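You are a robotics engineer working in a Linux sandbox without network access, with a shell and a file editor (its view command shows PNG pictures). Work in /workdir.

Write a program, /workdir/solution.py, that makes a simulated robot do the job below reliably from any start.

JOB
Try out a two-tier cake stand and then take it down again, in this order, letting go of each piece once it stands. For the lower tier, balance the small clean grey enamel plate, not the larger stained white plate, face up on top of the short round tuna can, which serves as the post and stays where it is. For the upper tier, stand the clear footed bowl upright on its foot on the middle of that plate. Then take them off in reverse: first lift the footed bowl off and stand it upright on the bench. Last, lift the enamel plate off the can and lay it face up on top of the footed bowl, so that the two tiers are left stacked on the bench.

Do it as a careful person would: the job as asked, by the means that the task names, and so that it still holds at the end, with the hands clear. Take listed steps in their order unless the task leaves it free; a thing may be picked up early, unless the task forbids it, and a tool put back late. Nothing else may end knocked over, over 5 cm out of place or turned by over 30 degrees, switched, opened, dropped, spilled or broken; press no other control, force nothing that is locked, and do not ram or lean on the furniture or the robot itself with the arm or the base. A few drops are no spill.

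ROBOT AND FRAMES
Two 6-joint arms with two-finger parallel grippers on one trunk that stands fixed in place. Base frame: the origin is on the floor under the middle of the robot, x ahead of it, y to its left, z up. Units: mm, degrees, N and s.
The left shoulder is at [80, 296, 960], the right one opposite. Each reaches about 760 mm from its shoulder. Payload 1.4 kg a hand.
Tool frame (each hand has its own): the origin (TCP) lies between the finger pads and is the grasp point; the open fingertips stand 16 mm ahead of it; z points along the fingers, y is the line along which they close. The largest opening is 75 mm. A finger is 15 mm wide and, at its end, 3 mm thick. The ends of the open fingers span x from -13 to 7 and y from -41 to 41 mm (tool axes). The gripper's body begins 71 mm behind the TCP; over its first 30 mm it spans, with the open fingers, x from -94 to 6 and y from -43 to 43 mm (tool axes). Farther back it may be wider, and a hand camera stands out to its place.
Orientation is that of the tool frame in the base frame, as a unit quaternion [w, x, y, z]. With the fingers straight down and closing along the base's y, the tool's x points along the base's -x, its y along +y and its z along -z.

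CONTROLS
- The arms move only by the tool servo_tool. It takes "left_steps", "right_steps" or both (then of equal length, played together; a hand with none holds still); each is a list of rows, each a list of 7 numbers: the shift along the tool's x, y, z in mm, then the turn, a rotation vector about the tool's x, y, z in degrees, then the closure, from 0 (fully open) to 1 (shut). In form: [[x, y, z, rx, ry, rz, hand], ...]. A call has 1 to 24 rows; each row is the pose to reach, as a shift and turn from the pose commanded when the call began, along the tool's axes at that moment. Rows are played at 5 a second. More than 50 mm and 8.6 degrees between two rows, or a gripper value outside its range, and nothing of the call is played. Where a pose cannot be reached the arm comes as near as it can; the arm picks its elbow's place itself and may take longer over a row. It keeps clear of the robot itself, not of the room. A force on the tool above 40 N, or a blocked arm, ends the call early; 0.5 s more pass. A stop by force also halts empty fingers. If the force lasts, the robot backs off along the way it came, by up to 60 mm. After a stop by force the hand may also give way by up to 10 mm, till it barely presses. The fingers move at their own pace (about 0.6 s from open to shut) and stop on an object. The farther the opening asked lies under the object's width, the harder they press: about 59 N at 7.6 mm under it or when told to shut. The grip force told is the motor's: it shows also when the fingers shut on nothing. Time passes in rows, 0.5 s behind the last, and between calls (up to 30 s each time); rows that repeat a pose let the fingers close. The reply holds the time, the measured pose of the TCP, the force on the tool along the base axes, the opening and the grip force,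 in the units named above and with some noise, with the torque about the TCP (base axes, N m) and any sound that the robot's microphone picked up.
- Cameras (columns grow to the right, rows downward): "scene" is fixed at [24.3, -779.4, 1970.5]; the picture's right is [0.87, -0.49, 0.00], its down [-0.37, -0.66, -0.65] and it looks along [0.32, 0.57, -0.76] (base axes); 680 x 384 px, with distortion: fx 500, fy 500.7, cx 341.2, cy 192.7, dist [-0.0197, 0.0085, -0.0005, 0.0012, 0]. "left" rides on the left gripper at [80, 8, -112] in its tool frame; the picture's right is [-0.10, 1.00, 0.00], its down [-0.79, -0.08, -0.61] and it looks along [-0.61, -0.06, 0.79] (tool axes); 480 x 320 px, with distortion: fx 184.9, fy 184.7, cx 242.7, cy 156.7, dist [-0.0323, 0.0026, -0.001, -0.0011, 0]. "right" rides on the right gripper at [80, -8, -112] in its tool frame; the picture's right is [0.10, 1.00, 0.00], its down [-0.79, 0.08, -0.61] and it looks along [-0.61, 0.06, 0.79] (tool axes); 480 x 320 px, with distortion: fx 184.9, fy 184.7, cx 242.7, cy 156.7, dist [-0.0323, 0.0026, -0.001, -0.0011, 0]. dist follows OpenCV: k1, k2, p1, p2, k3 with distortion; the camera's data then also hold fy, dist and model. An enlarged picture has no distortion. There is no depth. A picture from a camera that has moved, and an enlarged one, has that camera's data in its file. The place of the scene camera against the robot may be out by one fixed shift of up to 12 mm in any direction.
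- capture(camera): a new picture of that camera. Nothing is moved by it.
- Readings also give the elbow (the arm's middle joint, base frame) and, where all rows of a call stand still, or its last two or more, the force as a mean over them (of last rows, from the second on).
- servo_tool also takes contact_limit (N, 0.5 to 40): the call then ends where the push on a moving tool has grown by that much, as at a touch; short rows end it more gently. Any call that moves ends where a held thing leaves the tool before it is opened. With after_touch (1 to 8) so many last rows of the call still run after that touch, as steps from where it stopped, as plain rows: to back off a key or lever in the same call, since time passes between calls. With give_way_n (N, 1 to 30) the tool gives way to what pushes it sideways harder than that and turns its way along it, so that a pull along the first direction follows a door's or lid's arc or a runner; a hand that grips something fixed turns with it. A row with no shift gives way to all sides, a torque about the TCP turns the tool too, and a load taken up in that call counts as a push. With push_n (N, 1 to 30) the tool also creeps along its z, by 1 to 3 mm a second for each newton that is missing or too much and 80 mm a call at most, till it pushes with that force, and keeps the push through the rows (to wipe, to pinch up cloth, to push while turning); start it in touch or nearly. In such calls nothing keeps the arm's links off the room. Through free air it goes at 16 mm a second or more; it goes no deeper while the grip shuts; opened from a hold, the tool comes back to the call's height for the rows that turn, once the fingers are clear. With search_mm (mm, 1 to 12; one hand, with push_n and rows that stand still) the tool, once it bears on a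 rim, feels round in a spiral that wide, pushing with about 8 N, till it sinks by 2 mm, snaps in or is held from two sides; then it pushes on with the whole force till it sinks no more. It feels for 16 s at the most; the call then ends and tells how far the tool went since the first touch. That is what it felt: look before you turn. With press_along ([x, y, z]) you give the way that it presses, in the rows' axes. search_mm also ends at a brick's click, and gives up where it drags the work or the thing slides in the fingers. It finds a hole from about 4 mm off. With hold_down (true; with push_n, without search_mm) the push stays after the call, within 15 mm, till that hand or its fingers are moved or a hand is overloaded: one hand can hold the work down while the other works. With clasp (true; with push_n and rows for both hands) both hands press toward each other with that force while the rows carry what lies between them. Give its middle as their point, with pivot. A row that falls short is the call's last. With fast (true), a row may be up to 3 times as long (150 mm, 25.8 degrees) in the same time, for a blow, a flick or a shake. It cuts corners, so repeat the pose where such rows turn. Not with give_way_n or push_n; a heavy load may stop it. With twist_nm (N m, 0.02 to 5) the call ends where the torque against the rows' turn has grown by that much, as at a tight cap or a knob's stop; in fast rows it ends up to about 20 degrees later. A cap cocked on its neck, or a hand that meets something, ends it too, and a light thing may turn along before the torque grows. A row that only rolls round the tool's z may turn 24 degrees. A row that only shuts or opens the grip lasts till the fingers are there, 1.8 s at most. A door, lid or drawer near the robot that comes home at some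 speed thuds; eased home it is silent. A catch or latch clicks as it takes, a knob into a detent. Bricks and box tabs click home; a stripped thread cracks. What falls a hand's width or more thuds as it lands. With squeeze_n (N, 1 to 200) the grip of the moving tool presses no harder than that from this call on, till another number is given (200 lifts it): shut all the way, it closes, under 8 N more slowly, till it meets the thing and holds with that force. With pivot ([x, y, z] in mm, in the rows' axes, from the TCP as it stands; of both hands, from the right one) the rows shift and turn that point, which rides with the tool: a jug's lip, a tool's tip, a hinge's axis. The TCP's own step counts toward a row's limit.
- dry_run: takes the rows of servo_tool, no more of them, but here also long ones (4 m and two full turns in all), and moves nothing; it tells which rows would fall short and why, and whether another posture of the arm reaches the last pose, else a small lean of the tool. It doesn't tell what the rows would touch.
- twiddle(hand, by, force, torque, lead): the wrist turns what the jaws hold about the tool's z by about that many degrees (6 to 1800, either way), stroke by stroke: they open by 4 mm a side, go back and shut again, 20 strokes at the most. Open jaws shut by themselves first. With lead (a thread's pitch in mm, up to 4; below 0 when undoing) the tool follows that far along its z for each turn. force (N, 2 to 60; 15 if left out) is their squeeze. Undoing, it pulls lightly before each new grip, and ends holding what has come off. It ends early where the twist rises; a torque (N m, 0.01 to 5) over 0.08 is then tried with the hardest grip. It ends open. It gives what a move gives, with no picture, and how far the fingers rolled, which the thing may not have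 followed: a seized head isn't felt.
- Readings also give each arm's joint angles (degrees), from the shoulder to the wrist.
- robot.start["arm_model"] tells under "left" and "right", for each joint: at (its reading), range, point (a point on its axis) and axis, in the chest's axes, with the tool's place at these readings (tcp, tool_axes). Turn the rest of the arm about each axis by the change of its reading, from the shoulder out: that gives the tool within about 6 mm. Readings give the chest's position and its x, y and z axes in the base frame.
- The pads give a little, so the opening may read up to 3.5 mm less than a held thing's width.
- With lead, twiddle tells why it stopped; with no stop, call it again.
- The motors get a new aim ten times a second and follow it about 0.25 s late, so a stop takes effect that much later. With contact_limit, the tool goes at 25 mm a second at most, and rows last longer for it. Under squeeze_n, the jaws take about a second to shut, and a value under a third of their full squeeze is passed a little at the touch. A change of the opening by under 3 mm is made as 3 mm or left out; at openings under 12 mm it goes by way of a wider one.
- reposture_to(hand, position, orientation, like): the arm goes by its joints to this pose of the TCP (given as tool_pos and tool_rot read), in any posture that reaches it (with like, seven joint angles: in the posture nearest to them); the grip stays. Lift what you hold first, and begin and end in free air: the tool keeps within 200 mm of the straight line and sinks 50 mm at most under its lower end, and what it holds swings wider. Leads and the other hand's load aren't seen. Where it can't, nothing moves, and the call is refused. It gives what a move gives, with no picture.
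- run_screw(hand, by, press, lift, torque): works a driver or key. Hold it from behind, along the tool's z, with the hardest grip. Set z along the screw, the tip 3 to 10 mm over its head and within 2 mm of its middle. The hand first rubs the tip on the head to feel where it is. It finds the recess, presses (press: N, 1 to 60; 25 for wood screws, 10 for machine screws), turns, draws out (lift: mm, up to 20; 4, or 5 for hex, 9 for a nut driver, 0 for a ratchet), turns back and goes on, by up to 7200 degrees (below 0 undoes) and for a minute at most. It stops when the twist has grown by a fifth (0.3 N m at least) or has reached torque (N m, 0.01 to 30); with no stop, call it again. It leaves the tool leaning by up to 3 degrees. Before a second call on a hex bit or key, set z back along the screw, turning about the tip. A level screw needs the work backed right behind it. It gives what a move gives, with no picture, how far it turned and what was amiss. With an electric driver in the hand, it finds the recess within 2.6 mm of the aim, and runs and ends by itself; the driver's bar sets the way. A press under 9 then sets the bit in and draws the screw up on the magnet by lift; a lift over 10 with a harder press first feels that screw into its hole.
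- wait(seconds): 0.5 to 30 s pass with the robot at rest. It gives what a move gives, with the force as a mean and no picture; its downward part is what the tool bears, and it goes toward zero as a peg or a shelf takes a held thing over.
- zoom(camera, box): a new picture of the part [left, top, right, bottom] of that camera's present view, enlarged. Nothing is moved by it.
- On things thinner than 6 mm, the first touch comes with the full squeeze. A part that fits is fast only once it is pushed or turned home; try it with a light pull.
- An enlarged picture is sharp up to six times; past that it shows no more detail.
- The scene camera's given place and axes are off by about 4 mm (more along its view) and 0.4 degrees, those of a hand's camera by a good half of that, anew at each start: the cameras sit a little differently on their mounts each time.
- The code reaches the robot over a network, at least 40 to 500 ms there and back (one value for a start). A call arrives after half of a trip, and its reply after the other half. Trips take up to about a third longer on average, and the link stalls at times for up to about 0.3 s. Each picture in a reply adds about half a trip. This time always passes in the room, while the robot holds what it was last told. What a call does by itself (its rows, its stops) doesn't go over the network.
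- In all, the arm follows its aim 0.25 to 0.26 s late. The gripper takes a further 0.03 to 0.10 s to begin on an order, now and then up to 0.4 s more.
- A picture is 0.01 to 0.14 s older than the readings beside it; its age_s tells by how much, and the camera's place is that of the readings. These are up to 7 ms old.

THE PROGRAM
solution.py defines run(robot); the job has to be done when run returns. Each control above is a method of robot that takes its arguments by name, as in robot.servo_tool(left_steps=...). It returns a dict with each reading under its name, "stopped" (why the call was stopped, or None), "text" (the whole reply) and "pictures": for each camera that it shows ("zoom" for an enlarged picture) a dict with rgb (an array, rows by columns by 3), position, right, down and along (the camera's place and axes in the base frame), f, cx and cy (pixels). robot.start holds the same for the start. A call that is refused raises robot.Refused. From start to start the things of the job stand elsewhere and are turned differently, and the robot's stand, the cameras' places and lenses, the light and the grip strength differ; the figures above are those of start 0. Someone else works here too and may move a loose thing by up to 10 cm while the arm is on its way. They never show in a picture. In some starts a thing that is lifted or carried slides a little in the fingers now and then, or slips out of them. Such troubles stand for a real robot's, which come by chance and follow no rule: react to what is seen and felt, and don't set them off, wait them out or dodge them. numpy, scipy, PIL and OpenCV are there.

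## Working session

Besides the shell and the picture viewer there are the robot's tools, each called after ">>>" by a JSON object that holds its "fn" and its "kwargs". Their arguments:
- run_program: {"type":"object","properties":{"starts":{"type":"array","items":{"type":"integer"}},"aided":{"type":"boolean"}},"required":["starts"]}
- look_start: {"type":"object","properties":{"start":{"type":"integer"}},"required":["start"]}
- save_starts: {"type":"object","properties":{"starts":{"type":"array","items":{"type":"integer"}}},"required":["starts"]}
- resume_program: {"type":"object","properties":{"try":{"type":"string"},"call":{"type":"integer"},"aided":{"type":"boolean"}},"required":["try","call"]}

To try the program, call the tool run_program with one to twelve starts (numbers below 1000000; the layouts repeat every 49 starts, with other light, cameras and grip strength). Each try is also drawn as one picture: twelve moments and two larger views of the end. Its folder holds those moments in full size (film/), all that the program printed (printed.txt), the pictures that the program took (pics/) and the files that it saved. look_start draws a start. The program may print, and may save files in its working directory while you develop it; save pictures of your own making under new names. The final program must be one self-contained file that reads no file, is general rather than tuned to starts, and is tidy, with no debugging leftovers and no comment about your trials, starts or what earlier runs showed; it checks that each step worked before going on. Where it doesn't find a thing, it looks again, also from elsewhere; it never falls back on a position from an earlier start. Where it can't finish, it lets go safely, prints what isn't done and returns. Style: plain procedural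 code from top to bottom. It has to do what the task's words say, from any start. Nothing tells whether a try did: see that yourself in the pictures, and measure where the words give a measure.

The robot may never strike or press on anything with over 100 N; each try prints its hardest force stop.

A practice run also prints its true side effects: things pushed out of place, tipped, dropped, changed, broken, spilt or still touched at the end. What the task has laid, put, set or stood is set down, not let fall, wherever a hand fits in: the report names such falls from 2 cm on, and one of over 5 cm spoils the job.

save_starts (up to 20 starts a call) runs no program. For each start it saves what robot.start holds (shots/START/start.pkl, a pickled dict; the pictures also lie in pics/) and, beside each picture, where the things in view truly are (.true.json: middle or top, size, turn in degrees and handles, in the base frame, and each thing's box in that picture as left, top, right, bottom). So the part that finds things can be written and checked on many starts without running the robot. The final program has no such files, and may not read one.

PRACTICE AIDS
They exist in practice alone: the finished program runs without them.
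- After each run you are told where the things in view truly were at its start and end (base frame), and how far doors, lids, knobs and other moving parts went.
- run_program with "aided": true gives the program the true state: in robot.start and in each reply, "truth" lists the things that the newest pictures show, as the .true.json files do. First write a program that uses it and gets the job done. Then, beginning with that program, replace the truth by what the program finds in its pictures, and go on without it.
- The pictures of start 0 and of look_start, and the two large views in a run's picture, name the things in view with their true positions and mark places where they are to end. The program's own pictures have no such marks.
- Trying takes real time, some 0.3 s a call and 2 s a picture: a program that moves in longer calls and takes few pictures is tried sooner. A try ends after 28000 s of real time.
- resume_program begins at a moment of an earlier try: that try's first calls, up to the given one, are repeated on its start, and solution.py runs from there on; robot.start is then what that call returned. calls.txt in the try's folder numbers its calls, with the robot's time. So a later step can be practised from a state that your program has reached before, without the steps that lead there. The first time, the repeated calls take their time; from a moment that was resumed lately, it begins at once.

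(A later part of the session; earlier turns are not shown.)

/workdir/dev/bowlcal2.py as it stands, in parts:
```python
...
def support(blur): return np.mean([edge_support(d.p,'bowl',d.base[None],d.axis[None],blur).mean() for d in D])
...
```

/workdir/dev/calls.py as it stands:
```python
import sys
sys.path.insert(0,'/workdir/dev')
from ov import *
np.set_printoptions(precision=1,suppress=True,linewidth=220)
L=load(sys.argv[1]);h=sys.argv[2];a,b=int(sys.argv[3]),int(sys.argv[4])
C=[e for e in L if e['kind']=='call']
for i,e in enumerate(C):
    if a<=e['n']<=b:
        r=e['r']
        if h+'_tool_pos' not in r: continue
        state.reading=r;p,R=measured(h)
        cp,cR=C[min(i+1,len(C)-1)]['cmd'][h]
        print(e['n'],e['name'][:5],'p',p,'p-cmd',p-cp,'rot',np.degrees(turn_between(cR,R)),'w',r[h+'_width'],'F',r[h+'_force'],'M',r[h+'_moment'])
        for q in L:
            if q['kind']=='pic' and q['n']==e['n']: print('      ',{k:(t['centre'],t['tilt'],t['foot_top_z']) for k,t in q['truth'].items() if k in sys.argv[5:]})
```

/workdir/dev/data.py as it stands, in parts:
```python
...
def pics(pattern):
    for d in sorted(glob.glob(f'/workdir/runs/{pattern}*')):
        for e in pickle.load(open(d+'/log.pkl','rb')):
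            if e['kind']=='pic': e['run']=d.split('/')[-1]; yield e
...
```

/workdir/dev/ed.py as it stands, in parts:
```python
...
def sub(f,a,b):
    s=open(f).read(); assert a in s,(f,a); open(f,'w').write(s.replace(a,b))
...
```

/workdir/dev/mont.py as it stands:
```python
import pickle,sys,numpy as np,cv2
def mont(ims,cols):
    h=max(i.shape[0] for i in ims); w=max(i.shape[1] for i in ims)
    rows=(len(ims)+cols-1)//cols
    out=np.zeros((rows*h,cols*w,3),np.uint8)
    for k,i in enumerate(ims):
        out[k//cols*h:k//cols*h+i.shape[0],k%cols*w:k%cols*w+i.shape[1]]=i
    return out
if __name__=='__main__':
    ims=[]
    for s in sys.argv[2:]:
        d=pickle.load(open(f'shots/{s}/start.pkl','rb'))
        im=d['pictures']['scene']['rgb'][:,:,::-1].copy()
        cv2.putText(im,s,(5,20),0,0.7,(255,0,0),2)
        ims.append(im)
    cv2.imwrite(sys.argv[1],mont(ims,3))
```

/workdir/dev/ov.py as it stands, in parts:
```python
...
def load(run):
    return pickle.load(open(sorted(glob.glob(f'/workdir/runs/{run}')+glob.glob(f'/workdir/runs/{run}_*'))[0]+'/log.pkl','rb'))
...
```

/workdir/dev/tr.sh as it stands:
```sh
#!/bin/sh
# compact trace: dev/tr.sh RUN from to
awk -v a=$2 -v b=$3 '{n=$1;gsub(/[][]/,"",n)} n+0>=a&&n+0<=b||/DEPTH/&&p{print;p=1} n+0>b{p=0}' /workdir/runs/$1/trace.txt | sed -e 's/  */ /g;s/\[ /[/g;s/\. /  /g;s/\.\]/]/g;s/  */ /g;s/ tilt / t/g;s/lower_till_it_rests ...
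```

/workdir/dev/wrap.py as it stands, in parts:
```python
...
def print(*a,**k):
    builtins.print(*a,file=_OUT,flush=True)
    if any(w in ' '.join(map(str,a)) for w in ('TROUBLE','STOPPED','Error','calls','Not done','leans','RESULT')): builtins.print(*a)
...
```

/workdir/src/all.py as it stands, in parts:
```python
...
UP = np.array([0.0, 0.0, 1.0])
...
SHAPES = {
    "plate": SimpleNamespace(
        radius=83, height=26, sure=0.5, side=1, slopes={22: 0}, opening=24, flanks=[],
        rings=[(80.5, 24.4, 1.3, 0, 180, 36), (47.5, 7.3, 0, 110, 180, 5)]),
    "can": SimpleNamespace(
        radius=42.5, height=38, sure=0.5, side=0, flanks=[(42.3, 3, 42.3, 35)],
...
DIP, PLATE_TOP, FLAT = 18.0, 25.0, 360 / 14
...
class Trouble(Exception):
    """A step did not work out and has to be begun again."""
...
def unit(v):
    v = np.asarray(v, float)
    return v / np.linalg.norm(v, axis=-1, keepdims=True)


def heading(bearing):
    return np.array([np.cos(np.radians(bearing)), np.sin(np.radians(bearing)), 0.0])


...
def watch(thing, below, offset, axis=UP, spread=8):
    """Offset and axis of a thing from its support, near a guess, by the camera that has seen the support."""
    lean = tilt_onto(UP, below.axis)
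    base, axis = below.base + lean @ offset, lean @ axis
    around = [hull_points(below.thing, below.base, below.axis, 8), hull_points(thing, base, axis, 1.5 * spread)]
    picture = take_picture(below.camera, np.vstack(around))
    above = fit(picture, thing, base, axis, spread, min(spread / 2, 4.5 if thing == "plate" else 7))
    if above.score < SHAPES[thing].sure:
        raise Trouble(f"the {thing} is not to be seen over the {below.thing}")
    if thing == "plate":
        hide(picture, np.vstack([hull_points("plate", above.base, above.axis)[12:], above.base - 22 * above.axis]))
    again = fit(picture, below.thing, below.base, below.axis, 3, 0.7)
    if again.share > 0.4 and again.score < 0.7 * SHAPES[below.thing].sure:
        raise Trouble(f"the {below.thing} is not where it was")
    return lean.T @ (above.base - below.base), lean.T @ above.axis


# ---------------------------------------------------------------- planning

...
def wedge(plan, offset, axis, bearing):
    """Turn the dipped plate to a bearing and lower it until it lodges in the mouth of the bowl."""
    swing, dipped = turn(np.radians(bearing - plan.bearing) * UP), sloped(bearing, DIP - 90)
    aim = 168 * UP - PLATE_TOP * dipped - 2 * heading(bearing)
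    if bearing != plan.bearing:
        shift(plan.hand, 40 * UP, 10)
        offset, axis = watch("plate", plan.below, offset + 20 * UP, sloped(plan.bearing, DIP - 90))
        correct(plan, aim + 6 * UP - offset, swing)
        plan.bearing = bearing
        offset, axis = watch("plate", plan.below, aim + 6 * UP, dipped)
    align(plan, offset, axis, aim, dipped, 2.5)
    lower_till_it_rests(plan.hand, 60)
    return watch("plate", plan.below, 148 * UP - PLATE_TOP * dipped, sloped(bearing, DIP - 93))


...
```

```bash
cd /workdir && dev/tr.sh 051_start65 165 216; python dev/calls.py 051_start65 right 196 240 bowl plate | cut -c1-190
```

```text
[165] plan_watch left bearing -105 slope 29 dist 360
[169] sight left bowl [477.9 -234.6 900 ] lean 0.9 h 904| 0.55 | bowl c[467 -238 978] t0 z900.0
[170] watch [-9 0.4 184.5] t5.1 p.73 b.56 | TRUE [-8 4 188] t5 err [-1 -3 -3] bowlyaw -8
[173] watch [-7.6 3.7 174.3] t18.0 p.79 b.57 | TRUE [-8 3 177] t18 err [0 1 -3] bowlyaw -8
[176] watch [-7.6 -2.6 167.3] t18.8 p.79 b.58 | TRUE [-8 -2 170] t19 err [1 -1 -3] bowlyaw -8
[178] watch [-9.6 -2.5 145.6] t17.9 p.81 b.56 | TRUE [-10 -3 148] t18 err [0 0 -3] bowlyaw -8
[191] lower z 1066.7 cmd 1064.8
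[192] watch [-1.5 -2.2 120.8] t13.9 p.79 b.63 | TRUE [-7 -2 122] t14 err [6 -1 -1] bowlyaw -8
DEPTH 145.12224142165675 10.0
[194] watch [-10.4 -2.7 143.1] t17.1 p.80 b.56 | TRUE [-12 -2 145] t17 err [1 -1 -2] bowlyaw -6
[197] watch [-8.3 -2.3 149.5] t17.5 p.81 b.55 | TRUE [-10 -2 152] t17 err [1 -0 -3] bowlyaw -6
[200] watch [-10.3 -4.8 145.1] t18.1 p.82 b.55 | TRUE [-12 -4 147] t18 err [1 -0 -2] bowlyaw -6
[212] lower z 1070.4 cmd 1068.3
[213] watch [-0.1 -2.3 122.7] t14.4 p.81 b.56 | TRUE [-8 -3 125] t14 err [8 1 -2] bowlyaw -6
DEPTH 146.87440829927507 18.57142857142857
[215] watch [-14.3 -4.5 136.6] t19.7 p.80 b.56 | TRUE [-4 -2 139] t20 err [-10 -2 -3] bowlyaw -4
196 servo p [ 396.1 -258.4 1100.8] p-cmd [ -2.3   0.1 -15.1] rot [-0.3  2.7 -0.4] w 3.6 F [-0.2, 1.4, -2.2] M [0.0, 0.01, -0.06]
198 servo p [ 395.2 -259.1 1100.7] p-cmd [ -2.8  -0.  -10.5] rot [-0.1  2.4 -0.2] w 3.6 F [0.1, 1.4, -2.1] M [-0.01, 0.03, -0.04]
199 servo p [ 394.3 -259.2 1097.3] p-cmd [-4.1 -0.2 -9.4] rot [-0.3  2.4 -0.1] w 3.6 F [1.7, -0.1, 0.7] M [0.02, 0.07, 0.0]
201 servo p [ 394.7 -259.8 1092.1] p-cmd [ -3.7  -0.8 -10.6] rot [-0.3  2.7 -0.2] w 3.6 F [1.1, 1.2, 1.3] M [-0.03, 0.15, 0.01]
202 servo p [ 394.2 -260.6 1086.9] p-cmd [ -4.2  -1.6 -11.8] rot [-0.4  2.8 -0.2] w 3.6 F [2.0, -0.3, 0.6] M [0.0, 0.1, -0.01]
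203 servo p [ 393.5 -260.5 1083.7] p-cmd [ -4.9  -1.5 -11. ] rot [-0.4  2.8 -0.2] w 3.6 F [1.1, 1.2, 1.5] M [-0.02, 0.12, -0.01]
204 servo p [ 393.1 -260.6 1080.1] p-cmd [ -5.3  -1.6 -10.6] rot [-0.4  2.8 -0.2] w 3.6 F [2.1, -0.1, 1.3] M [-0.02, 0.12, -0.04]
205 servo p [ 393.8 -259.4 1078.2] p-cmd [-4.6 -0.4 -8.5] rot [-0.3  2.2 -0. ] w 3.6 F [2.7, 0.3, 2.0] M [-0.02, 0.12, -0.05]
206 servo p [ 395.1 -259.  1075.6] p-cmd [-3.3 -0.  -7.1] rot [-0.3  2.   0. ] w 3.6 F [0.9, 0.2, 1.6] M [0.0, 0.14, -0.01]
207 servo p [ 396.1 -258.8 1074.2] p-cmd [-2.3  0.2 -4.5] rot [-0.   1.5  0.1] w 3.6 F [1.9, -0.3, 2.6] M [-0.04, 0.1, 0.04]
208 servo p [ 396.5 -258.5 1073.2] p-cmd [-1.9  0.5 -1.5] rot [-0.   0.8  0. ] w 3.6 F [1.5, 0.2, 1.6] M [0.07, 0.16, 0.06]
209 servo p [ 398.4 -258.1 1072.1] p-cmd [0.  0.9 1.4] rot [0.1 0.1 0. ] w 3.6 F [0.1, -0.6, 2.4] M [0.07, 0.11, 0.02]
210 servo p [ 399.9 -258.  1070.9] p-cmd [1.5 1.  4.2] rot [ 0.3 -0.6  0.2] w 3.6 F [2.0, -0.4, 4.0] M [0.11, 0.12, 0.08]
211 servo p [ 401.5 -257.7 1070.3] p-cmd [3.1 1.3 7.6] rot [ 0.4 -1.1 -0. ] w 3.6 F [0.4, 0.4, 3.1] M [0.11, 0.09, 0.03]
212 servo p [ 401.3 -257.3 1070.4] p-cmd [2.9 1.7 2.1] rot [ 0.3 -1.1  0.1] w 3.6 F [0.1, -0.7, -1.8] M [0.09, -0.07, 0.03]
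214 servo p [ 391.7 -259.8 1090.4] p-cmd [ -6.7  -0.8 -17.9] rot [-0.7  3.8  0.2] w 3.6 F [-1.8, -0.5, -3.2] M [-0.07, 0.16, -0.01]
216 servo p [ 394.4 -235.5 1111.1] p-cmd [ -4.7  -0.7 -10.9] rot [-0.7  2.2  0.5] w 3.6 F [-0.7, -2.1, -4.1] M [0.0, 0.07, 0.04]
217 servo p [ 395.  -234.9 1108.5] p-cmd [-2.1  0.  -6.4] rot [-0.2  1.   0.3] w 3.6 F [-1.3, -0.9, -2.4] M [0.01, 0.01, 0.07]
219 servo p [ 396.5 -235.  1103.9] p-cmd [1.8 1.9 3.5] rot [ 0.1 -1.   0.2] w 3.6 F [1.5, 1.4, 3.6] M [0.0, -0.05, 0.04]
220 servo p [ 396.8 -235.2 1101.9] p-cmd [ 6.1  3.6 11.4] rot [ 0.7 -2.9 -0. ] w 3.6 F [-2.1, 0.7, -1.2] M [0.06, -0.25, 0.04]
222 servo p [ 395.5 -233.1 1103.3] p-cmd [ 8.2  2.7 18.5] rot [ 1.  -4.6 -0.2] w 3.6 F [-1.9, -2.2, -0.1] M [0.05, -0.39, 0.05]
223 servo p [ 395.9 -233.  1103.8] p-cmd [10.7  1.9 21.6] rot [ 1.4 -5.8 -0.6] w 3.6 F [1.5, 0.3, 1.9] M [0.06, -0.44, -0.03]
225 servo p [ 395.  -231.6 1105.5] p-cmd [12.7  1.1 24. ] rot [ 1.6 -6.6 -0.6] w 3.6 F [-0.7, -2.2, -0.2] M [0.04, -0.49, 0.04]
226 servo p [ 394.7 -230.4 1106.4] p-cmd [14.5  1.6 24.9] rot [ 1.7 -6.8 -1. ] w 3.6 F [-0.8, -1.6, 1.4] M [0.04, -0.5, -0.04]
228 servo p [ 394.5 -230.3 1106.5] p-cmd [15.6  0.9 25.9] rot [ 2.  -7.2 -1.3] w 3.6 F [-1.4, -2.1, 0.1] M [0.02, -0.55, 0.0]
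229 servo p [ 394.6 -229.7 1107.3] p-cmd [15.7  0.9 26.7] rot [ 1.9 -7.4 -1.4] w 3.6 F [-1.8, -1.8, 0.9] M [0.04, -0.54, -0.06]
231 servo p [ 394.5 -230.2 1108.1] p-cmd [15.3  1.  27.6] rot [ 1.8 -7.7 -1.3] w 3.6 F [-1.9, -1.9, -0.1] M [0.05, -0.58, -0.05]
232 servo p [ 395.1 -229.7 1108.2] p-cmd [15.9  1.7 27.7] rot [ 1.7 -7.7 -1.4] w 3.6 F [-1.3, -1.9, 1.2] M [0.06, -0.57, 0.03]
234 servo p [ 395.4 -229.3 1107.6] p-cmd [16.2  2.1 31.1] rot [ 1.7 -7.9 -1.4] w 3.6 F [0.9, -0.3, 4.7] M [-0.01, -0.48, 0.0]
235 servo p [ 397.7 -228.6 1105.4] p-cmd [18.5  2.8 32.9] rot [ 1.9 -8.6 -1.3] w 3.6 F [2.0, 0.3, 3.8] M [0.01, -0.56, -0.01]
236 servo p [ 399.  -227.7 1103.3] p-cmd [19.8  3.7 34.8] rot [ 2.2 -9.  -1.5] w 3.8 F [3.1, -0.9, 5.3] M [0.06, -0.67, 0.04]
237 servo p [ 399.7 -228.2 1101.5] p-cmd [20.5  3.2 37. ] rot [ 2.3 -9.5 -1.6] w 3.8 F [0.3, 1.9, 5.0] M [0.03, -0.67, -0.07]
238 servo p [ 401.4 -228.2 1099.8] p-cmd [0. 0. 0.] rot [0. 0. 0.] w 3.8 F [2.5, 0.7, 4.6] M [0.03, -0.69, -0.07]
239 servo p [ 396.4 -230.4 1111.7] p-cmd [ -5.   -2.2 -18.1] rot [-1.3  3.5  0.4] w 3.8 F [-1.7, -0.6, -0.5] M [-0.04, -0.5, -0.04]
240 servo p [ 356.7 -231.7 1105.1] p-cmd [0. 0. 0.] rot [0. 0. 0.] w 3.6 F [0.5, -1.0, -2.9] M [0.02, 0.03, 0.02]
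```

```bash
cd /workdir && cat > dev/again.py <<'E'
import sys,glob
sys.path.insert(0,'/workdir/dev')
from ov import *
np.set_printoptions(precision=1,suppress=True,linewidth=220)
rows=[]
for pat in sys.argv[2:]:
  for d in sorted(glob.glob(f'/workdir/runs/{pat}*')):
    L=load(d.split('/')[-1]); pics={e['n']:e for e in L if e['kind']=='pic'}
    first=None;out=[]
    for e in L:
        if e['kind']!='fit' or e['thing']!='bowl': continue
        P=pics[e['n']]
        if 'plate_on_bowl' not in P['stage'] or 'bowl' not in P['truth']: continue
        t=P['truth']['bowl']
        if 'sight' in P['stage']: first=(np.array(t['centre']),); continue
        if 'watch' not in P['stage'] or first is None: continue
        b0,a0=e['args'][0],e['args'][1]
        ray=unit((b0-P['pic']['position'])*[1,1,0]); lat=np.cross(UP,ray)
        seen=(e['base']+150*e['axis'])-(b0+150*a0); seenc=(e['base']+78*e['axis'])-(b0+78*a0); true=np.array(t['centre'])-first[0]
        rows.append((seenc@lat,true@lat,seenc@ray,true@ray,t['tilt'],e['score']))
        out.append('%d:%.0f(%.0f)/%.0f,%.0f/%.0f t%d'%(e['n'],seenc@lat,seen@lat,true@lat,seenc@ray,true@ray,t['tilt']))
    if sys.argv[1]=='v': print(d.split('/')[-1],' | '.join(out))
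r=np.array(rows);print(len(r),'lat err',np.percentile(abs(r[:,0]-r[:,1]),[50,90,99]),'lat true',np.percentile(abs(r[:,1]),[50,90,99]),'ray err',np.percentile(abs(r[:,2]-r[:,3]),[50,90,99]),'ray true',np.percentile(abs(r[:,3]),[50,90,99]),'tilt',np.percentile(r[:,4],[50,90,99,100]))
E
python dev/again.py v 051_start65 051_start70 051_start63; python dev/again.py q 045 046 051
```

```text
051_start65 170:0(-0)/0,-0/0 t0 | 173:0(0)/0,-0/0 t0 | 176:0(1)/0,-0/0 t0 | 178:1(1)/0,-1/0 t0 | 192:6(6)/5,-0/-0 t0 | 194:2(2)/1,-0/1 t0 | 197:2(2)/1,-0/1 t0 | 200:2(2)/1,0/1 t0 | 213:8(7)/7,-3/-2 t0 | 215:-8(-8)/-10,3/5 t0 | 218:-6(-6)/-8,0/3 t0 | 221:-5(-4)/-6,1/2 t1 | 224:-5(-5)/-7,-0/1 t1 | 227:-6(-6)/-8,0/2 t0 | 230:-6(-6)/-8,0/3 t0 | 233:-6(-5)/-7,0/1 t0 | 257:0(0)/0,-1/0 t0 | 260:0(0)/0,-1/0 t0 | 262:0(0)/0,-2/0 t0 | 264:0(0)/0,-1/0 t0 | 275:4(3)/3,-1/1 t0 | 277:3(3)/2,-0/2 t0 | 280:3(3)/2,1/2 t0 | 282:3(3)/2,-0/2 t0 | 292:5(5)/4,-0/1 t0 | 294:3(3)/2,-0/1 t0 | 297:3(3)/2,0/1 t0 | 300:3(4)/2,0/1 t0 | 312:5(6)/5,-2/-1 t0 | 314:5(5)/4,-2/0 t0 | 316:5(5)/4,-2/0 t0 | 319:5(5)/4,-2/0 t0 | 330:7(7)/6,-3/-1 t0 | 334:8(8)/7,-3/-1 t0 | 355:7(8)/6,-3/-2 t0
051_start70 188:0(-0)/0,-0/0 t0 | 191:0(0)/0,-0/0 t0 | 194:-0(0)/0,-0/0 t0 | 208:6(6)/7,-2/-4 t0 | 210:3(4)/4,-2/-1 t0 | 213:4(4)/4,-2/-1 t0 | 216:3(3)/4,0/-1 t0 | 219:4(4)/4,-2/-1 t0 | 234:10(10)/11,-4/-5 t0 | 236:6(6)/7,-2/-4 t0 | 239:7(6)/7,-3/-4 t0 | 242:6(6)/7,-2/-4 t0 | 257:6(5)/6,-2/-3 t0 | 259:1(1)/2,-3/-2 t0 | 262:1(1)/2,-3/-2 t0 | 265:1(1)/2,-3/-2 t0 | 279:7(7)/8,-3/-5 t0 | 283:7(6)/7,-3/-5 t0 | 302:7(6)/7,-3/-5 t0
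051_start63 238:0(-0)/0,0/0 t0 | 241:0(0)/0,0/0 t0 | 244:-0(-0)/0,-0/0 t0 | 246:-0(-0)/0,-1/0 t0 | 261:6(6)/6,-4/-4 t0 | 263:4(4)/4,-2/-2 t0 | 266:4(4)/4,-2/-2 t0 | 269:4(4)/4,-3/-2 t0 | 281:6(6)/6,-2/-2 t0 | 283:2(2)/2,-2/-1 t0 | 286:2(2)/2,-2/-1 t0 | 288:2(2)/2,-2/-1 t0 | 301:7(6)/7,-3/-4 t0 | 305:7(7)/7,-3/-4 t0 | 323:7(7)/7,-4/-4 t0
69 lat err [0.5 1.3 1.8] lat true [ 3.8  7.2 10.4] ray err [1.  2.5 2.7] ray true [1.5 4.2 5.4] tilt [0. 0. 1. 1.]
582 lat err [0.3 0.9 1.5] lat true [ 3.5  7.6 10.1] ray err [0.6 1.6 3. ] ray true [1.2 3.8 5.5] tilt [0.  0.  2.2 4. ]
```

```bash
cd /workdir && python dev/again.py v 045 046 051 | grep -E " t[2-9]|/-[4-9],|/-1[0-9]," | cut -c1-900
```

```text
045_start51 221:0(0)/0,-0/0 t0 | 224:0(0)/0,-0/0 t0 | 227:0(0)/0,0/0 t0 | 242:-8(-8)/-8,1/-0 t0 | 244:-4(-4)/-4,-0/1 t0 | 247:-4(-4)/-4,0/1 t0 | 249:-4(-4)/-4,0/1 t0 | 262:-7(-7)/-8,-0/-2 t0 | 264:-4(-5)/-4,1/0 t0 | 267:-5(-5)/-4,1/0 t0 | 270:-5(-5)/-4,1/0 t0 | 273:-5(-5)/-4,1/0 t0 | 286:-10(-10)/-10,0/-2 t0 | 290:-10(-10)/-10,-0/-2 t0 | 310:-10(-10)/-10,-0/-0 t0
045_start58 194:-0(0)/0,0/0 t0 | 196:0(0)/0,0/0 t0 | 199:0(0)/0,-0/0 t0 | 201:0(0)/0,-0/0 t0 | 216:-6(-6)/-6,-4/-4 t0 | 218:-4(-4)/-4,-3/-3 t0 | 221:-4(-4)/-4,-3/-3 t0 | 224:-4(-4)/-4,-3/-3 t0 | 237:-6(-6)/-6,-3/-3 t0 | 239:-3(-3)/-3,-2/-3 t0 | 241:-3(-3)/-3,-2/-3 t0 | 244:-3(-3)/-3,-3/-3 t0 | 258:-8(-7)/-8,-3/-3 t0 | 260:-5(-5)/-5,-3/-4 t0 | 263:-5(-5)/-5,-3/-4 t0 | 265:-5(-5)/-5,-3/-4 t0 | 278:-7(-6)/-6,-3/-4 t0 | 282:-6(-6)/-6,-4/-4 t0 | 299:-6(-6)/-6,-4/-5 t0
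045_start59 170:0(0)/0,0/0 t0 | 173:0(0)/0,0/0 t0 | 175:0(0)/0,1/0 t0 | 188:-3(-5)/-4,-2/-1 t3 | 190:-0(0)/0,-0/-1 t0 | 193:-0(0)/0,-0/-1 t0 | 196:-0(-0)/0,-0/-1 t0 | 210:-6(-5)/-6,-1/-1 t0 | 212:-4(-3)/-4,0/-1 t0 | 215:-4(-3)/-4,-0/-1 t0 | 218:-4(-4)/-4,0/-1 t0 | 231:-7(-7)/-7,-1/-1 t0 | 233:-0(-0)/0,-0/-1 t0 | 235:-0(-0)/0,-0/-1 t0 | 238:-0(-0)/0,-1/-1 t0 | 250:-7(-7)/-6,-1/-2 t0 | 254:-7(-6)/-6,-1/-2 t0 | 272:-7(-6)/-6,-1/-2 t0
045_start61 187:-0(0)/0,0/0 t0 | 190:0(0)/0,0/0 t0 | 193:-0(0)/0,0/0 t0 | 207:-6(-6)/-7,-0/-1 t0 | 209:-3(-3)/-3,-0/-1 t0 | 211:-3(-3)/-3,0/-1 t0 | 214:-3(-3)/-3,0/-1 t0 | 227:-4(-4)/-4,-1/-2 t0 | 229:-4(-4)/-4,-0/-1 t0 | 232:-4(-4)/-4,0/-1 t0 | 235:-4(-4)/-4,-1/-1 t0 | 249:-8(-8)/-8,-2/-3 t0 | 251:-4(-3)/-3,-1/-2 t0 | 253:-3(-3)/-3,-1/-2 t0 | 256:-4(-4)/-3,-1/-2 t0 | 269:-7(-6)/-7,-1/-3 t0 | 273:-7(-7)/-7,-2/-3 t0 | 290:-7(-7)/-7,-3/-4 t0
045_start72 213:-0(0)/0,-0/0 t0 | 216:0(1)/0,0/0 t0 | 218:0(1)/0,0/0 t0 | 231:-5(-6)/-4,-1/-0 t2 | 233:-4(-3)/-4,1/1 t0 | 236:-4(-3)/-4,1/1 t0 | 239:-4(-3)/-4,0/1 t0 | 252:-7(-6)/-7,-3/-2 t0 | 254:-5(-5)/-5,-1/-2 t0 | 257:-6(-5)/-5,-1/-2 t0 | 260:-6(-5)/-5,-1/-2 t0 | 274:-7(-6)/-6,-2/-1 t0 | 276:-2(-1)/-1,1/1 t0 | 278:-2(-1)/-1,1/1 t0 | 281:-2(-1)/-1,0/1 t0 | 294:-7(-7)/-7,-3/-2 t0 | 298:-7(-6)/-6,-3/-3 t0 | 316:-6(-5)/-5,-5/-4 t0
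045_start77 183:-0(-0)/0,0/0 t0 | 186:-0(0)/0,0/0 t0 | 188:-0(0)/0,0/0 t0 | 203:-7(-7)/-7,-2/-3 t0 | 205:-4(-3)/-3,-1/-2 t0 | 208:-4(-4)/-3,-0/-2 t0 | 211:-4(-4)/-3,-0/-2 t0 | 223:-7(-6)/-6,-1/-2 t0 | 225:-2(-2)/-1,-0/-1 t0 | 228:-2(-2)/-2,-1/-1 t0 | 231:-2(-2)/-2,-0/-1 t0 | 245:-7(-7)/-6,-0/-2 t0 | 247:-0(0)/1,-1/-1 t0 | 249:-0(-0)/1,-1/-1 t0 | 252:-0(-0)/1,-1/-1 t0 | 265:-6(-6)/-5,-1/-2 t0 | 269:-6(-6)/-5,-2/-2 t0 | 287:-6(-6)/-5,-1/-2 t0
045_start82 224:0(-0)/0,-0/0 t0 | 227:-0(-0)/0,-1/0 t0 | 230:-0(-0)/0,-0/0 t0 | 233:-0(-0)/0,-1/0 t0 | 246:4(7)/5,-3/-2 t3 | 248:1(1)/1,-1/-1 t0 | 250:1(1)/1,-2/-1 t0 | 253:1(1)/1,-2/-1 t0 | 266:6(6)/7,-3/-6 t0 | 268:3(2)/3,-2/-3 t0 | 271:3(2)/3,-2/-3 t0 | 274:3(2)/3,-2/-3 t0 | 277:3(2)/3,-2/-3 t0 | 280:3(2)/3,-2/-3 t0 | 282:3(3)/3,-2/-3 t0 | 297:6(6)/6,-5/-3 t0 | 299:2(2)/2,-3/-1 t0 | 301:2(1)/2,-2/-1 t0 | 304:2(2)/2,-2/-1 t0 | 317:7(6)/7,-2/-4 t0 | 321:7(7)/7,-2/-4 t0 | 339:7(7)/8,-3/-3 t0
045_start84 247:0(0)/0,0/0 t0 | 250:0(0)/0,0/0 t0 | 253:0(0)/0,0/0 t0 | 269:-7(-7)/-8,1/-1 t0 | 271:-2(-2)/-2,1/0 t0 | 274:-2(-2)/-2,1/0 t0 | 277:-2(-1)/-2,1/0 t0 | 280:-2(-1)/-2,0/0 t0 | 296:-6(-6)/-7,-0/-2 t0 | 298:-4(-4)/-4,-1/-2 t0 | 301:-5(-4)/-5,0/-2 t0 | 304:-5(-4)/-5,0/-2 t0 | 319:-8(-7)/-9,0/-3 t0 | 323:-8(-7)/-8,-1/-5 t0 | 343:-8(-7)/-8,-2/-5 t0
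045_start95 201:-0(-0)/0,0/0 t0 | 204:0(0)/0,1/0 t0 | 207:0(0)/0,1/0 t0 | 210:-0(-0)/0,-0/0 t0 | 224:-6(-6)/-6,-2/-2 t0 | 226:-5(-4)/-4,-0/-1 t0 | 229:-5(-4)/-4,-1/-1 t0 | 232:-5(-4)/-4,-1/-1 t0 | 244:-8(-8)/-8,-1/-2 t0 | 246:-4(-3)/-3,-1/-1 t0 | 249:-3(-3)/-3,0/-1 t0 | 252:-4(-3)/-3,-0/-1 t0 | 266:-7(-6)/-6,0/-1 t0 | 268:-4(-4)/-4,-2/-3 t0 | 271:-5(-4)/-4,-2/-3 t0 | 274:-5(-4)/-4,-2/-3 t0 | 286:-8(-7)/-7,-2/-2 t0 | 290:-7(-7)/-6,-2/-3 t0 | 309:-7(-7)/-6,-3/-4 t0
046_start53 159:0(0)/0,0/0 t0 | 162:0(0)/0,0/0 t0 | 165:0(0)/0,-0/0 t0 | 180:7(7)/6,-2/-3 t0 | 182:3(4)/3,-0/-1 t0 | 185:3(3)/3,-0/-1 t0 | 188:3(4)/3,-1/-1 t0 | 203:8(8)/8,-2/-4 t0 | 205:4(4)/4,-2/-2 t0 | 208:4(3)/4,-1/-2 t0 | 211:4(3)/4,-1/-2 t0 | 223:7(7)/6,-3/-4 t0 | 225:-2(-2)/-2,0/2 t0 | 227:-2(-2)/-2,1/2 t0 | 229:-2(-1)/-2,1/2 t0 | 241:3(5)/2,-2/0 t3 | 245:-1(-0)/-2,-1/1 t0 | 266:-1(-1)/-2,-1/-0 t0
046_start57 207:-0(-0)/0,-0/0 t0 | 210:0(0)/0,0/0 t0 | 212:0(0)/0,0/0 t0 | 215:0(0)/0,-0/0 t0 | 218:0(0)/0,-0/0 t0 | 221:0(1)/0,-0/0 t0 | 224:-0(0)/0,-1/0 t0 | 237:-8(-8)/-9,-1/-2 t0 | 239:-3(-3)/-4,-2/-2 t0 | 242:-3(-4)/-4,-2/-2 t0 | 245:-3(-3)/-4,-2/-2 t0 | 260:-7(-7)/-8,-1/-2 t0 | 262:-5(-5)/-4,-3/-4 t0 | 265:-4(-4)/-4,-2/-4 t0 | 268:-4(-4)/-4,-3/-4 t0 | 281:-7(-7)/-7,-3/-4 t0 | 283:-4(-4)/-4,-2/-2 t0 | 285:-3(-3)/-4,-1/-2 t0 | 288:-3(-3)/-4,-3/-2 t0 | 301:-9(-9)/-9,-2/-3 t0 | 305:-9(-8)/-9,-2/-3 t0 | 324:-9(-8)/-8,-3/-4 t0
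046_start96 233:-0(0)/0,0/0 t0 | 236:0(0)/0,-1/0 t0 | 239:0(0)/0,-1/0 t0 | 242:0(0)/0,-1/0 t0 | 258:-10(-9)/-10,-0/-0 t0 | 260:-5(-5)/-6,-1/-0 t0 | 263:-6(-6)/-6,-1/-0 t0 | 265:-6(-6)/-6,-0/-0 t0 | 279:-9(-8)/-9,-1/-1 t0 | 281:-4(-4)/-4,0/1 t0 | 284:-4(-4)/-4,0/1 t0 | 287:-4(-4)/-4,0/1 t0 | 290:-5(-4)/-4,1/1 t0 | 303:-10(-9)/-10,-1/-0 t0 | 307:-10(-10)/-10,-1/-0 t0 | 325:-10(-9)/-10,-1/-0 t0
051_start64 171:-0(-0)/0,1/0 t0 | 174:-0(-0)/0,1/0 t0 | 177:-0(-0)/0,1/0 t0 | 180:-0(-0)/0,1/0 t0 | 196:8(8)/8,-3/-4 t0 | 198:3(3)/3,-2/-3 t0 | 201:3(3)/3,-2/-3 t0 | 204:3(3)/3,-3/-3 t0 | 221:8(8)/8,-5/-6 t0 | 223:-3(-3)/-4,-2/0 t0 | 226:-2(-2)/-3,-0/1 t0 | 228:-2(-2)/-3,-0/1 t0 | 246:6(6)/6,-4/-4 t0 | 248:2(1)/1,-0/-0 t0 | 251:1(1)/1,-0/-0 t0 | 254:1(1)/1,-0/-0 t0 | 267:6(6)/5,-3/-3 t0 | 271:6(6)/6,-2/-2 t0 | 288:9(9)/8,-4/-4 t0
051_start65 170:0(-0)/0,-0/0 t0 | 173:0(0)/0,-0/0 t0 | 176:0(1)/0,-0/0 t0 | 178:1(1)/0,-1/0 t0 | 192:6(6)/5,-0/-0 t0 | 194:2(2)/1,-0/1 t0 | 197:2(2)/1,-0/1 t0 | 200:2(2)/1,0/1 t0 | 213:8(7)/7,-3/-2 t0 | 215:-8(-8)/-10,3/5 t0 | 218:-6(-6)/-8,0/3 t0 | 221:-5(-4)/-6,1/2 t1 | 224:-5(-5)/-7,-0/1 t1 | 227:-6(-6)/-8,0/2 t0 | 230:-6(-6)/-8,0/3 t0 | 233:-6(-5)/-7,0/1 t0 | 257:0(0)/0,-1/0 t0 | 260:0(0)/0,-1/0 t0 | 262:0(0)/0,-2/0 t0 | 264:0(0)/0,-1/0 t0 | 275:4(3)/3,-1/1 t0 | 277:3(3)/2,-0/2 t0 | 280:3(3)/2,1/2 t0 | 282:3(3)/2,-0/2 t0 | 292:5(5)/4,-0/1 t0 | 294:3(3)/2,-0/1 t0 | 297:3(3)/2,0/1 t0 | 300:3(4)/2,0/1 t0 | 312:5(6)/5,-2/-1 t0 | 314:5(5)/4,-2/0 t0 | 316:5(5)/4,-2/0 t0 | 319:5(5)/4,-2/0 t0 | 330:7(7)/6,-3/-1 t0 | 334:8(8)/7,-3/-1 t0 | 355:7(8)/6,-3/-2 t0
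051_start68 166:0(-0)/0,-0/0 t0 | 168:0(-0)/0,0/0 t0 | 171:0(0)/0,-0/0 t0 | 185:4(5)/4,-0/-5 t3 | 187:2(2)/1,-3/-4 t0 | 190:2(2)/1,-3/-4 t0 | 193:2(2)/1,-3/-4 t0 | 206:5(5)/5,-4/-6 t0 | 208:3(3)/2,-2/-3 t0 | 211:3(3)/2,-2/-3 t0 | 213:3(3)/2,-2/-3 t0 | 229:5(5)/5,-3/-5 t0 | 231:1(1)/-0,-3/-2 t0 | 234:1(1)/-0,-3/-2 t0 | 237:1(1)/-0,-3/-2 t0 | 250:8(7)/7,-4/-5 t0 | 254:8(7)/7,-4/-5 t0 | 274:8(7)/7,-4/-5 t0
051_start69 175:-0(0)/0,-1/0 t0 | 178:0(0)/0,-0/0 t0 | 181:0(0)/0,-0/0 t0 | 195:7(7)/6,0/1 t0 | 197:0(0)/0,-1/0 t0 | 200:0(0)/0,-1/0 t0 | 202:0(0)/0,-1/0 t0 | 215:6(6)/6,1/1 t0 | 217:5(5)/4,-1/-0 t0 | 220:5(5)/4,-1/-0 t0 | 223:5(5)/4,-1/-0 t0 | 226:5(5)/4,-1/-0 t0 | 241:7(7)/6,-0/1 t0 | 243:-3(-3)/-3,-2/-2 t0 | 246:-3(-3)/-3,-2/-2 t0 | 248:-3(-3)/-3,-2/-2 t0 | 259:3(5)/1,0/0 t4 | 263:-2(-2)/-3,-1/-2 t0 | 285:-2(-2)/-3,-2/-2 t0
051_start71 175:0(-0)/0,0/0 t0 | 178:0(-0)/0,0/0 t0 | 181:1(0)/0,0/0 t0 | 193:2(3)/2,-2/-1 t2 | 195:0(0)/-0,-1/-1 t0 | 198:0(0)/-0,-1/-1 t0 | 201:1(1)/-0,-1/-1 t0 | 216:6(5)/5,-2/-3 t0 | 218:3(3)/3,0/-2 t0 | 221:4(3)/3,-1/-2 t0 | 224:3(3)/3,-1/-2 t0 | 237:7(6)/7,-2/-2 t0 | 239:3(3)/3,-1/-2 t0 | 242:4(3)/3,-2/-2 t0 | 244:3(3)/3,-1/-2 t0 | 258:7(7)/6,-1/-3 t0 | 262:7(7)/6,-1/-3 t0 | 280:7(6)/6,-3/-4 t0
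051_start73 200:-0(-0)/0,-1/0 t0 | 203:0(-0)/0,-1/0 t0 | 205:0(0)/0,-0/0 t0 | 219:7(6)/7,-2/-3 t0 | 221:3(3)/3,-0/-1 t0 | 224:3(3)/3,-1/-1 t0 | 227:3(3)/3,-1/-1 t0 | 242:5(4)/5,-3/-1 t0 | 244:3(4)/3,-2/-2 t0 | 247:4(3)/3,-2/-2 t0 | 250:3(4)/3,-2/-2 t0 | 262:8(7)/8,-3/-2 t0 | 264:-2(-2)/-2,2/3 t0 | 267:-2(-2)/-2,2/3 t0 | 270:-2(-2)/-2,2/3 t0 | 281:4(6)/3,-0/-1 t4 | 285:-1(-1)/-2,0/2 t0 | 306:-1(-0)/-2,1/2 t0
```

```bash
cd /workdir && rm -rf /tmp/src_before_track && cp -r src /tmp/src_before_track && python - <<'E'
exec(open('dev/ed.py').read())
sub('src/d_see.py','''        raise Trouble(f"the {below.thing} is not where it was")
    return lean.T''','''        raise Trouble(f"the {below.thing} is not where it was")
    if below.thing == "bowl" and again.score > SHAPES["bowl"].sure:
        moved = again.base - below.base + SHAPES["bowl"].height / 2 * (again.axis - below.axis)
        below.base = below.base + moved - np.dot(moved, below.axis) * below.axis
    return lean.T''')
sub('src/d_see.py','''    """Offset and axis of a thing from its support, near a guess, by the camera that has seen the support."""
''','''    """Offset and axis of a thing from its support, near a guess, by the camera that has seen the support.

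    The bowl slides easily under the plate, so its place is followed.
    """
''')
sub('src/f_job.py','aim = 168 * UP - PLATE_TOP * dipped - 2 * heading(bearing)','aim = 168 * UP - PLATE_TOP * dipped - 5 * heading(bearing)')
sub('src/f_job.py','''    """Turn the dipped plate to a bearing and lower it until it lodges in the mouth of the bowl."""''','''    """Turn the dipped plate to a bearing and lower it, a little short, until it lodges in the mouth of the bowl."""''')
sub('dev/again.py',"true=np.array(t['centre'])-first[0]","true=np.array(t['centre'])-first[0]")
E
./build.sh; awk 'length>120' src/all.py
```

```text
1235 src/all.py
```

>>> {"fn": "run_program", "kwargs": {"starts": [65,74,76,78,79,80,81,83], "aided": true}}

```text
start 65: the program ran to its end; ended at 448 s after 279 calls; force stops 0; side effects: none; picture: runs/052_start65/film.png
truly, at the start (base frame, mm): enamel plate middle [459.0, 243.0, 913.0], turned 176.0 degrees; can of tuna middle [515.0, -41.0, 919.0], turned 12.0 degrees; footed trifle bowl middle [460.0, -224.0, 978.0], turned 8.0 degrees; tiled bench top [760.0, 20.0, 900.0], turned -90.0 degrees; towel drawer middle [586.0, 345.0, 746.0], slid to 0.0 (shut 0.0, open 380.0); cutlery drawer middle [586.0, -305.0, 746.0], slid to 0.1 (shut 0.0, open 380.0); mug middle [700.0, 320.0, 947.0], turned -120.0 degrees; mug middle [710.0, -280.0, 947.0], turned 110.0 degrees
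truly, at the end (base frame, mm): enamel plate middle [467.0, -235.0, 1037.0], turned 176.0 degrees; can of tuna middle [515.0, -41.0, 919.0], turned 12.0 degrees; footed trifle bowl middle [468.0, -235.0, 978.0], turned -7.0 degrees; tiled bench top [760.0, 20.0, 900.0], turned -90.0 degrees
truly, parts that move: towel drawer slides from 0 (shut) to 380 (open) mm: 0 at the start, 0 to 0 on the way, 0 at the end; cutlery drawer slides from 0 (shut) to 380 (open) mm: 0.1 at the start, 0.1 to 0.1 on the way, 0.1 at the end; toaster browning dial turns from 0 (shut) to 250 (open) degrees: 100 at the start, 100 to 100 on the way, 100 at the end; kitchen scale tare button slides from 0 (shut) to 2 (open) mm: -0 at the start, -0 to -0 on the way, -0 at the end
calls 279 time 448.3 cpu 93

start 74: the program ran to its end; ended at 454 s after 284 calls; force stops 0; side effects: none; picture: runs/052_start74/film.png
truly, at the start (base frame, mm): enamel plate middle [483.0, 166.0, 913.0], turned -100.0 degrees; can of tuna middle [536.0, -78.0, 919.0], turned -165.0 degrees; footed trifle bowl middle [500.0, -320.0, 978.0], turned 118.0 degrees; tiled bench top [760.0, -30.0, 900.0], turned -90.0 degrees; towel drawer middle [586.0, 295.0, 746.0], slid to 0.0 (shut 0.0, open 380.0); mug middle [700.0, 270.0, 947.0], turned -120.0 degrees
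truly, at the end (base frame, mm): enamel plate middle [574.0, -266.0, 1036.0], turned -112.0 degrees; can of tuna middle [536.0, -78.0, 919.0], turned -165.0 degrees; footed trifle bowl middle [576.0, -264.0, 978.0], turned 107.0 degrees; tiled bench top [760.0, -30.0, 900.0], turned -90.0 degrees
truly, parts that move: towel drawer slides from 0 (shut) to 380 (open) mm: 0 at the start, 0 to 0 on the way, 0 at the end; toaster browning dial turns from 0 (shut) to 250 (open) degrees: 100 at the start, 100 to 100 on the way, 100 at the end; cutlery drawer slides from 0 (shut) to 380 (open) mm: 0.1 at the start, 0.1 to 0.1 on the way, 0.1 at the end; kitchen scale tare button slides from 0 (shut) to 2 (open) mm: -0 at the start, -0 to -0 on the way, -0 at the end; kettle lid turns from 0 (shut) to 82 (open) degrees: -0 at the start, -0 to -0 on the way, -0 at the end
[175] TROUBLE in plate_on_bowl/watch : the plate is not to be seen over the bowl
calls 284 time 454.1 cpu 103

start 76: the program ran to its end; ended at 501 s after 292 calls; force stops 0; side effects: none; picture: runs/052_start76/film.png
truly, at the start (base frame, mm): enamel plate middle [439.0, 213.0, 913.0], turned 92.0 degrees; can of tuna middle [526.0, 2.0, 919.0], turned 173.0 degrees; footed trifle bowl middle [519.0, -234.0, 978.0], turned -114.0 degrees; tiled bench top [760.0, 20.0, 900.0], turned -90.0 degrees; towel drawer middle [586.0, 345.0, 746.0], slid to 0.0 (shut 0.0, open 380.0); cutlery drawer middle [586.0, -305.0, 746.0], slid to 0.1 (shut 0.0, open 380.0); mug middle [700.0, 320.0, 947.0], turned -120.0 degrees; mug middle [710.0, -280.0, 947.0], turned 110.0 degrees
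truly, at the end (base frame, mm): enamel plate middle [490.0, -217.0, 1037.0], turned 106.0 degrees; can of tuna middle [526.0, 2.0, 919.0], turned 173.0 degrees; footed trifle bowl middle [491.0, -218.0, 978.0], turned -114.0 degrees
truly, parts that move: towel drawer slides from 0 (shut) to 380 (open) mm: 0 at the start, 0 to 0 on the way, 0 at the end; cutlery drawer slides from 0 (shut) to 380 (open) mm: 0.1 at the start, 0.1 to 0.1 on the way, 0.1 at the end; kitchen scale tare button slides from 0 (shut) to 2 (open) mm: -0 at the start, -0 to -0 on the way, -0 at the end; kettle lid turns from 0 (shut) to 82 (open) degrees: -0 at the start, -0 to -0 on the way, -0 at the end
calls 292 time 500.6 cpu 96

start 78: the program ran to its end; ended at 487 s after 308 calls; force stops 0; side effects: none; picture: runs/052_start78/film.png
truly, at the start (base frame, mm): enamel plate middle [479.0, 257.0, 913.0], turned -49.0 degrees; can of tuna middle [518.0, 0.0, 919.0], turned -25.0 degrees; footed trifle bowl middle [501.0, -226.0, 978.0], turned -14.0 degrees; tiled bench top [760.0, 20.0, 900.0], turned -90.0 degrees; towel drawer middle [586.0, 345.0, 746.0], slid to 0.0 (shut 0.0, open 380.0); cutlery drawer middle [586.0, -305.0, 746.0], slid to 0.1 (shut 0.0, open 380.0); mug middle [700.0, 320.0, 947.0], turned -120.0 degrees; mug middle [710.0, -280.0, 947.0], turned 110.0 degrees
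truly, at the end (base frame, mm): enamel plate middle [506.0, -203.0, 1038.0], turned -53.0 degrees; can of tuna middle [518.0, 0.0, 919.0], turned -25.0 degrees; footed trifle bowl middle [507.0, -203.0, 978.0], turned -12.0 degrees; tiled bench top [760.0, 20.0, 900.0], turned -90.0 degrees
truly, parts that move: towel drawer slides from 0 (shut) to 380 (open) mm: 0 at the start, 0 to 0 on the way, 0 at the end; cutlery drawer slides from 0 (shut) to 380 (open) mm: 0.1 at the start, 0.1 to 0.1 on the way, 0.1 at the end; toaster browning dial turns from 0 (shut) to 250 (open) degrees: 100 at the start, 100 to 100 on the way, 100 at the end; kitchen scale tare button slides from 0 (shut) to 2 (open) mm: -0 at the start, -0 to -0 on the way, -0 at the end; kettle lid turns from 0 (shut) to 82 (open) degrees: -0 at the start, -0 to -0 on the way, -0 at the end
[77] TROUBLE in bowl_on_plate/take/sight : the bowl is not where it was
calls 308 time 487.1 cpu 111

start 79: the program ran to its end; ended at 455 s after 262 calls; force stops 0; side effects: none; picture: runs/052_start79/film.png
truly, at the start (base frame, mm): enamel plate middle [451.0, 256.0, 913.0], turned -157.0 degrees; can of tuna middle [486.0, -62.0, 919.0], turned 147.0 degrees; footed trifle bowl middle [432.0, -239.0, 978.0], turned 174.0 degrees; tiled bench top [710.0, 20.0, 900.0], turned -90.0 degrees; mug middle [650.0, 320.0, 947.0], turned -120.0 degrees; towel drawer middle [536.0, 345.0, 746.0], slid to 0.0 (shut 0.0, open 380.0); cereal bowl middle [670.0, 100.0, 934.0], turned -90.0 degrees
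truly, at the end (base frame, mm): enamel plate middle [452.0, -273.0, 1037.0], turned 176.0 degrees; can of tuna middle [486.0, -62.0, 919.0], turned 147.0 degrees; footed trifle bowl middle [453.0, -274.0, 978.0], turned 174.0 degrees; tiled bench top [710.0, 20.0, 900.0], turned -90.0 degrees
truly, parts that move: towel drawer slides from 0 (shut) to 380 (open) mm: 0 at the start, 0 to 0 on the way, 0 at the end; toaster browning dial turns from 0 (shut) to 250 (open) degrees: 100 at the start, 100 to 100 on the way, 100 at the end; kitchen scale tare button slides from 0 (shut) to 2 (open) mm: -0 at the start, -0 to -0 on the way, -0 at the end; cutlery drawer slides from 0 (shut) to 380 (open) mm: 0.1 at the start, 0.1 to 0.1 on the way, 0.1 at the end; kettle lid turns from 0 (shut) to 82 (open) degrees: -0 at the start, -0 to -0 on the way, -0 at the end
calls 262 time 454.8 cpu 95

start 80: the program ran to its end; ended at 469 s after 286 calls; force stops 0; side effects: none; picture: runs/052_start80/film.png
truly, at the start (base frame, mm): enamel plate middle [469.0, 188.0, 913.0], turned 57.0 degrees; can of tuna middle [511.0, -32.0, 919.0], turned 36.0 degrees; footed trifle bowl middle [486.0, -279.0, 978.0], turned 84.0 degrees; tiled bench top [760.0, 20.0, 900.0], turned -90.0 degrees; towel drawer middle [586.0, 345.0, 746.0], slid to 0.0 (shut 0.0, open 380.0); cutlery drawer middle [586.0, -305.0, 746.0], slid to 0.1 (shut 0.0, open 380.0); mug middle [700.0, 320.0, 947.0], turned -120.0 degrees; mug middle [710.0, -280.0, 947.0], turned 110.0 degrees
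truly, at the end (base frame, mm): enamel plate middle [496.0, -235.0, 1036.0], turned 37.0 degrees; can of tuna middle [511.0, -32.0, 919.0], turned 36.0 degrees; footed trifle bowl middle [498.0, -236.0, 978.0], turned 65.0 degrees; tiled bench top [760.0, 20.0, 900.0], turned -90.0 degrees
truly, parts that move: towel drawer slides from 0 (shut) to 380 (open) mm: 0 at the start, 0 to 0 on the way, 0 at the end; cutlery drawer slides from 0 (shut) to 380 (open) mm: 0.1 at the start, 0.1 to 0.1 on the way, 0.1 at the end; kitchen scale tare button slides from 0 (shut) to 2 (open) mm: -0 at the start, -0 to -0 on the way, -0 at the end; kettle lid turns from 0 (shut) to 82 (open) degrees: -0 at the start, -0 to -0 on the way, -0 at the end
calls 286 time 469.1 cpu 96

start 81: the program ran to its end; ended at 437 s after 273 calls; force stops 0; side effects: none; picture: runs/052_start81/film.png
truly, at the start (base frame, mm): enamel plate middle [467.0, 187.0, 913.0], turned 75.0 degrees; can of tuna middle [421.0, -116.0, 919.0], turned -69.0 degrees; footed trifle bowl middle [443.0, -340.0, 978.0], turned 138.0 degrees; tiled bench top [710.0, 20.0, 900.0], turned -90.0 degrees; mug middle [650.0, 320.0, 947.0], turned -120.0 degrees; towel drawer middle [536.0, 345.0, 746.0], slid to 0.0 (shut 0.0, open 380.0); cereal bowl middle [670.0, 100.0, 934.0], turned -90.0 degrees; cutlery drawer middle [536.0, -305.0, 746.0], slid to 0.1 (shut 0.0, open 380.0)
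truly, at the end (base frame, mm): enamel plate middle [449.0, -361.0, 1038.0], turned 21.0 degrees; can of tuna middle [421.0, -116.0, 919.0], turned -69.0 degrees; footed trifle bowl middle [450.0, -361.0, 978.0], turned 127.0 degrees; tiled bench top [710.0, 20.0, 900.0], turned -90.0 degrees
truly, parts that move: towel drawer slides from 0 (shut) to 380 (open) mm: 0 at the start, 0 to 0 on the way, 0 at the end; cutlery drawer slides from 0 (shut) to 380 (open) mm: 0.1 at the start, 0.1 to 0.1 on the way, 0.1 at the end; kitchen scale tare button slides from 0 (shut) to 2 (open) mm: -0 at the start, -0 to -0 on the way, -0 at the end; kettle lid turns from 0 (shut) to 82 (open) degrees: -0 at the start, -0 to -0 on the way, -0 at the end
calls 273 time 437.1 cpu 94

start 83: the program ran to its end; ended at 430 s after 285 calls; force stops 0; side effects: none; picture: runs/052_start83/film.png
truly, at the start (base frame, mm): enamel plate middle [493.0, 70.0, 913.0], turned -85.0 degrees; can of tuna middle [509.0, -85.0, 919.0], turned -77.0 degrees; footed trifle bowl middle [498.0, -355.0, 978.0], turned -28.0 degrees; tiled bench top [760.0, -30.0, 900.0], turned -90.0 degrees; towel drawer middle [586.0, 295.0, 746.0], slid to 0.0 (shut 0.0, open 380.0); cutlery drawer middle [586.0, -355.0, 746.0], slid to 0.1 (shut 0.0, open 380.0); mug middle [700.0, 270.0, 947.0], turned -120.0 degrees; mug middle [710.0, -330.0, 947.0], turned 110.0 degrees
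truly, at the end (base frame, mm): enamel plate middle [501.0, -302.0, 1038.0], turned -107.0 degrees; can of tuna middle [509.0, -85.0, 919.0], turned -77.0 degrees; footed trifle bowl middle [502.0, -302.0, 978.0], turned -20.0 degrees; tiled bench top [760.0, -30.0, 900.0], turned -90.0 degrees
truly, parts that move: towel drawer slides from 0 (shut) to 380 (open) mm: 0 at the start, 0 to 0 on the way, 0 at the end; cutlery drawer slides from 0 (shut) to 380 (open) mm: 0.1 at the start, 0.1 to 0.1 on the way, 0.1 at the end; kitchen scale tare button slides from 0 (shut) to 2 (open) mm: -0 at the start, -0 to -0 on the way, -0 at the end; kettle lid turns from 0 (shut) to 82 (open) degrees: -0 at the start, -0 to -0 on the way, -0 at the end
calls 285 time 430.1 cpu 95
```

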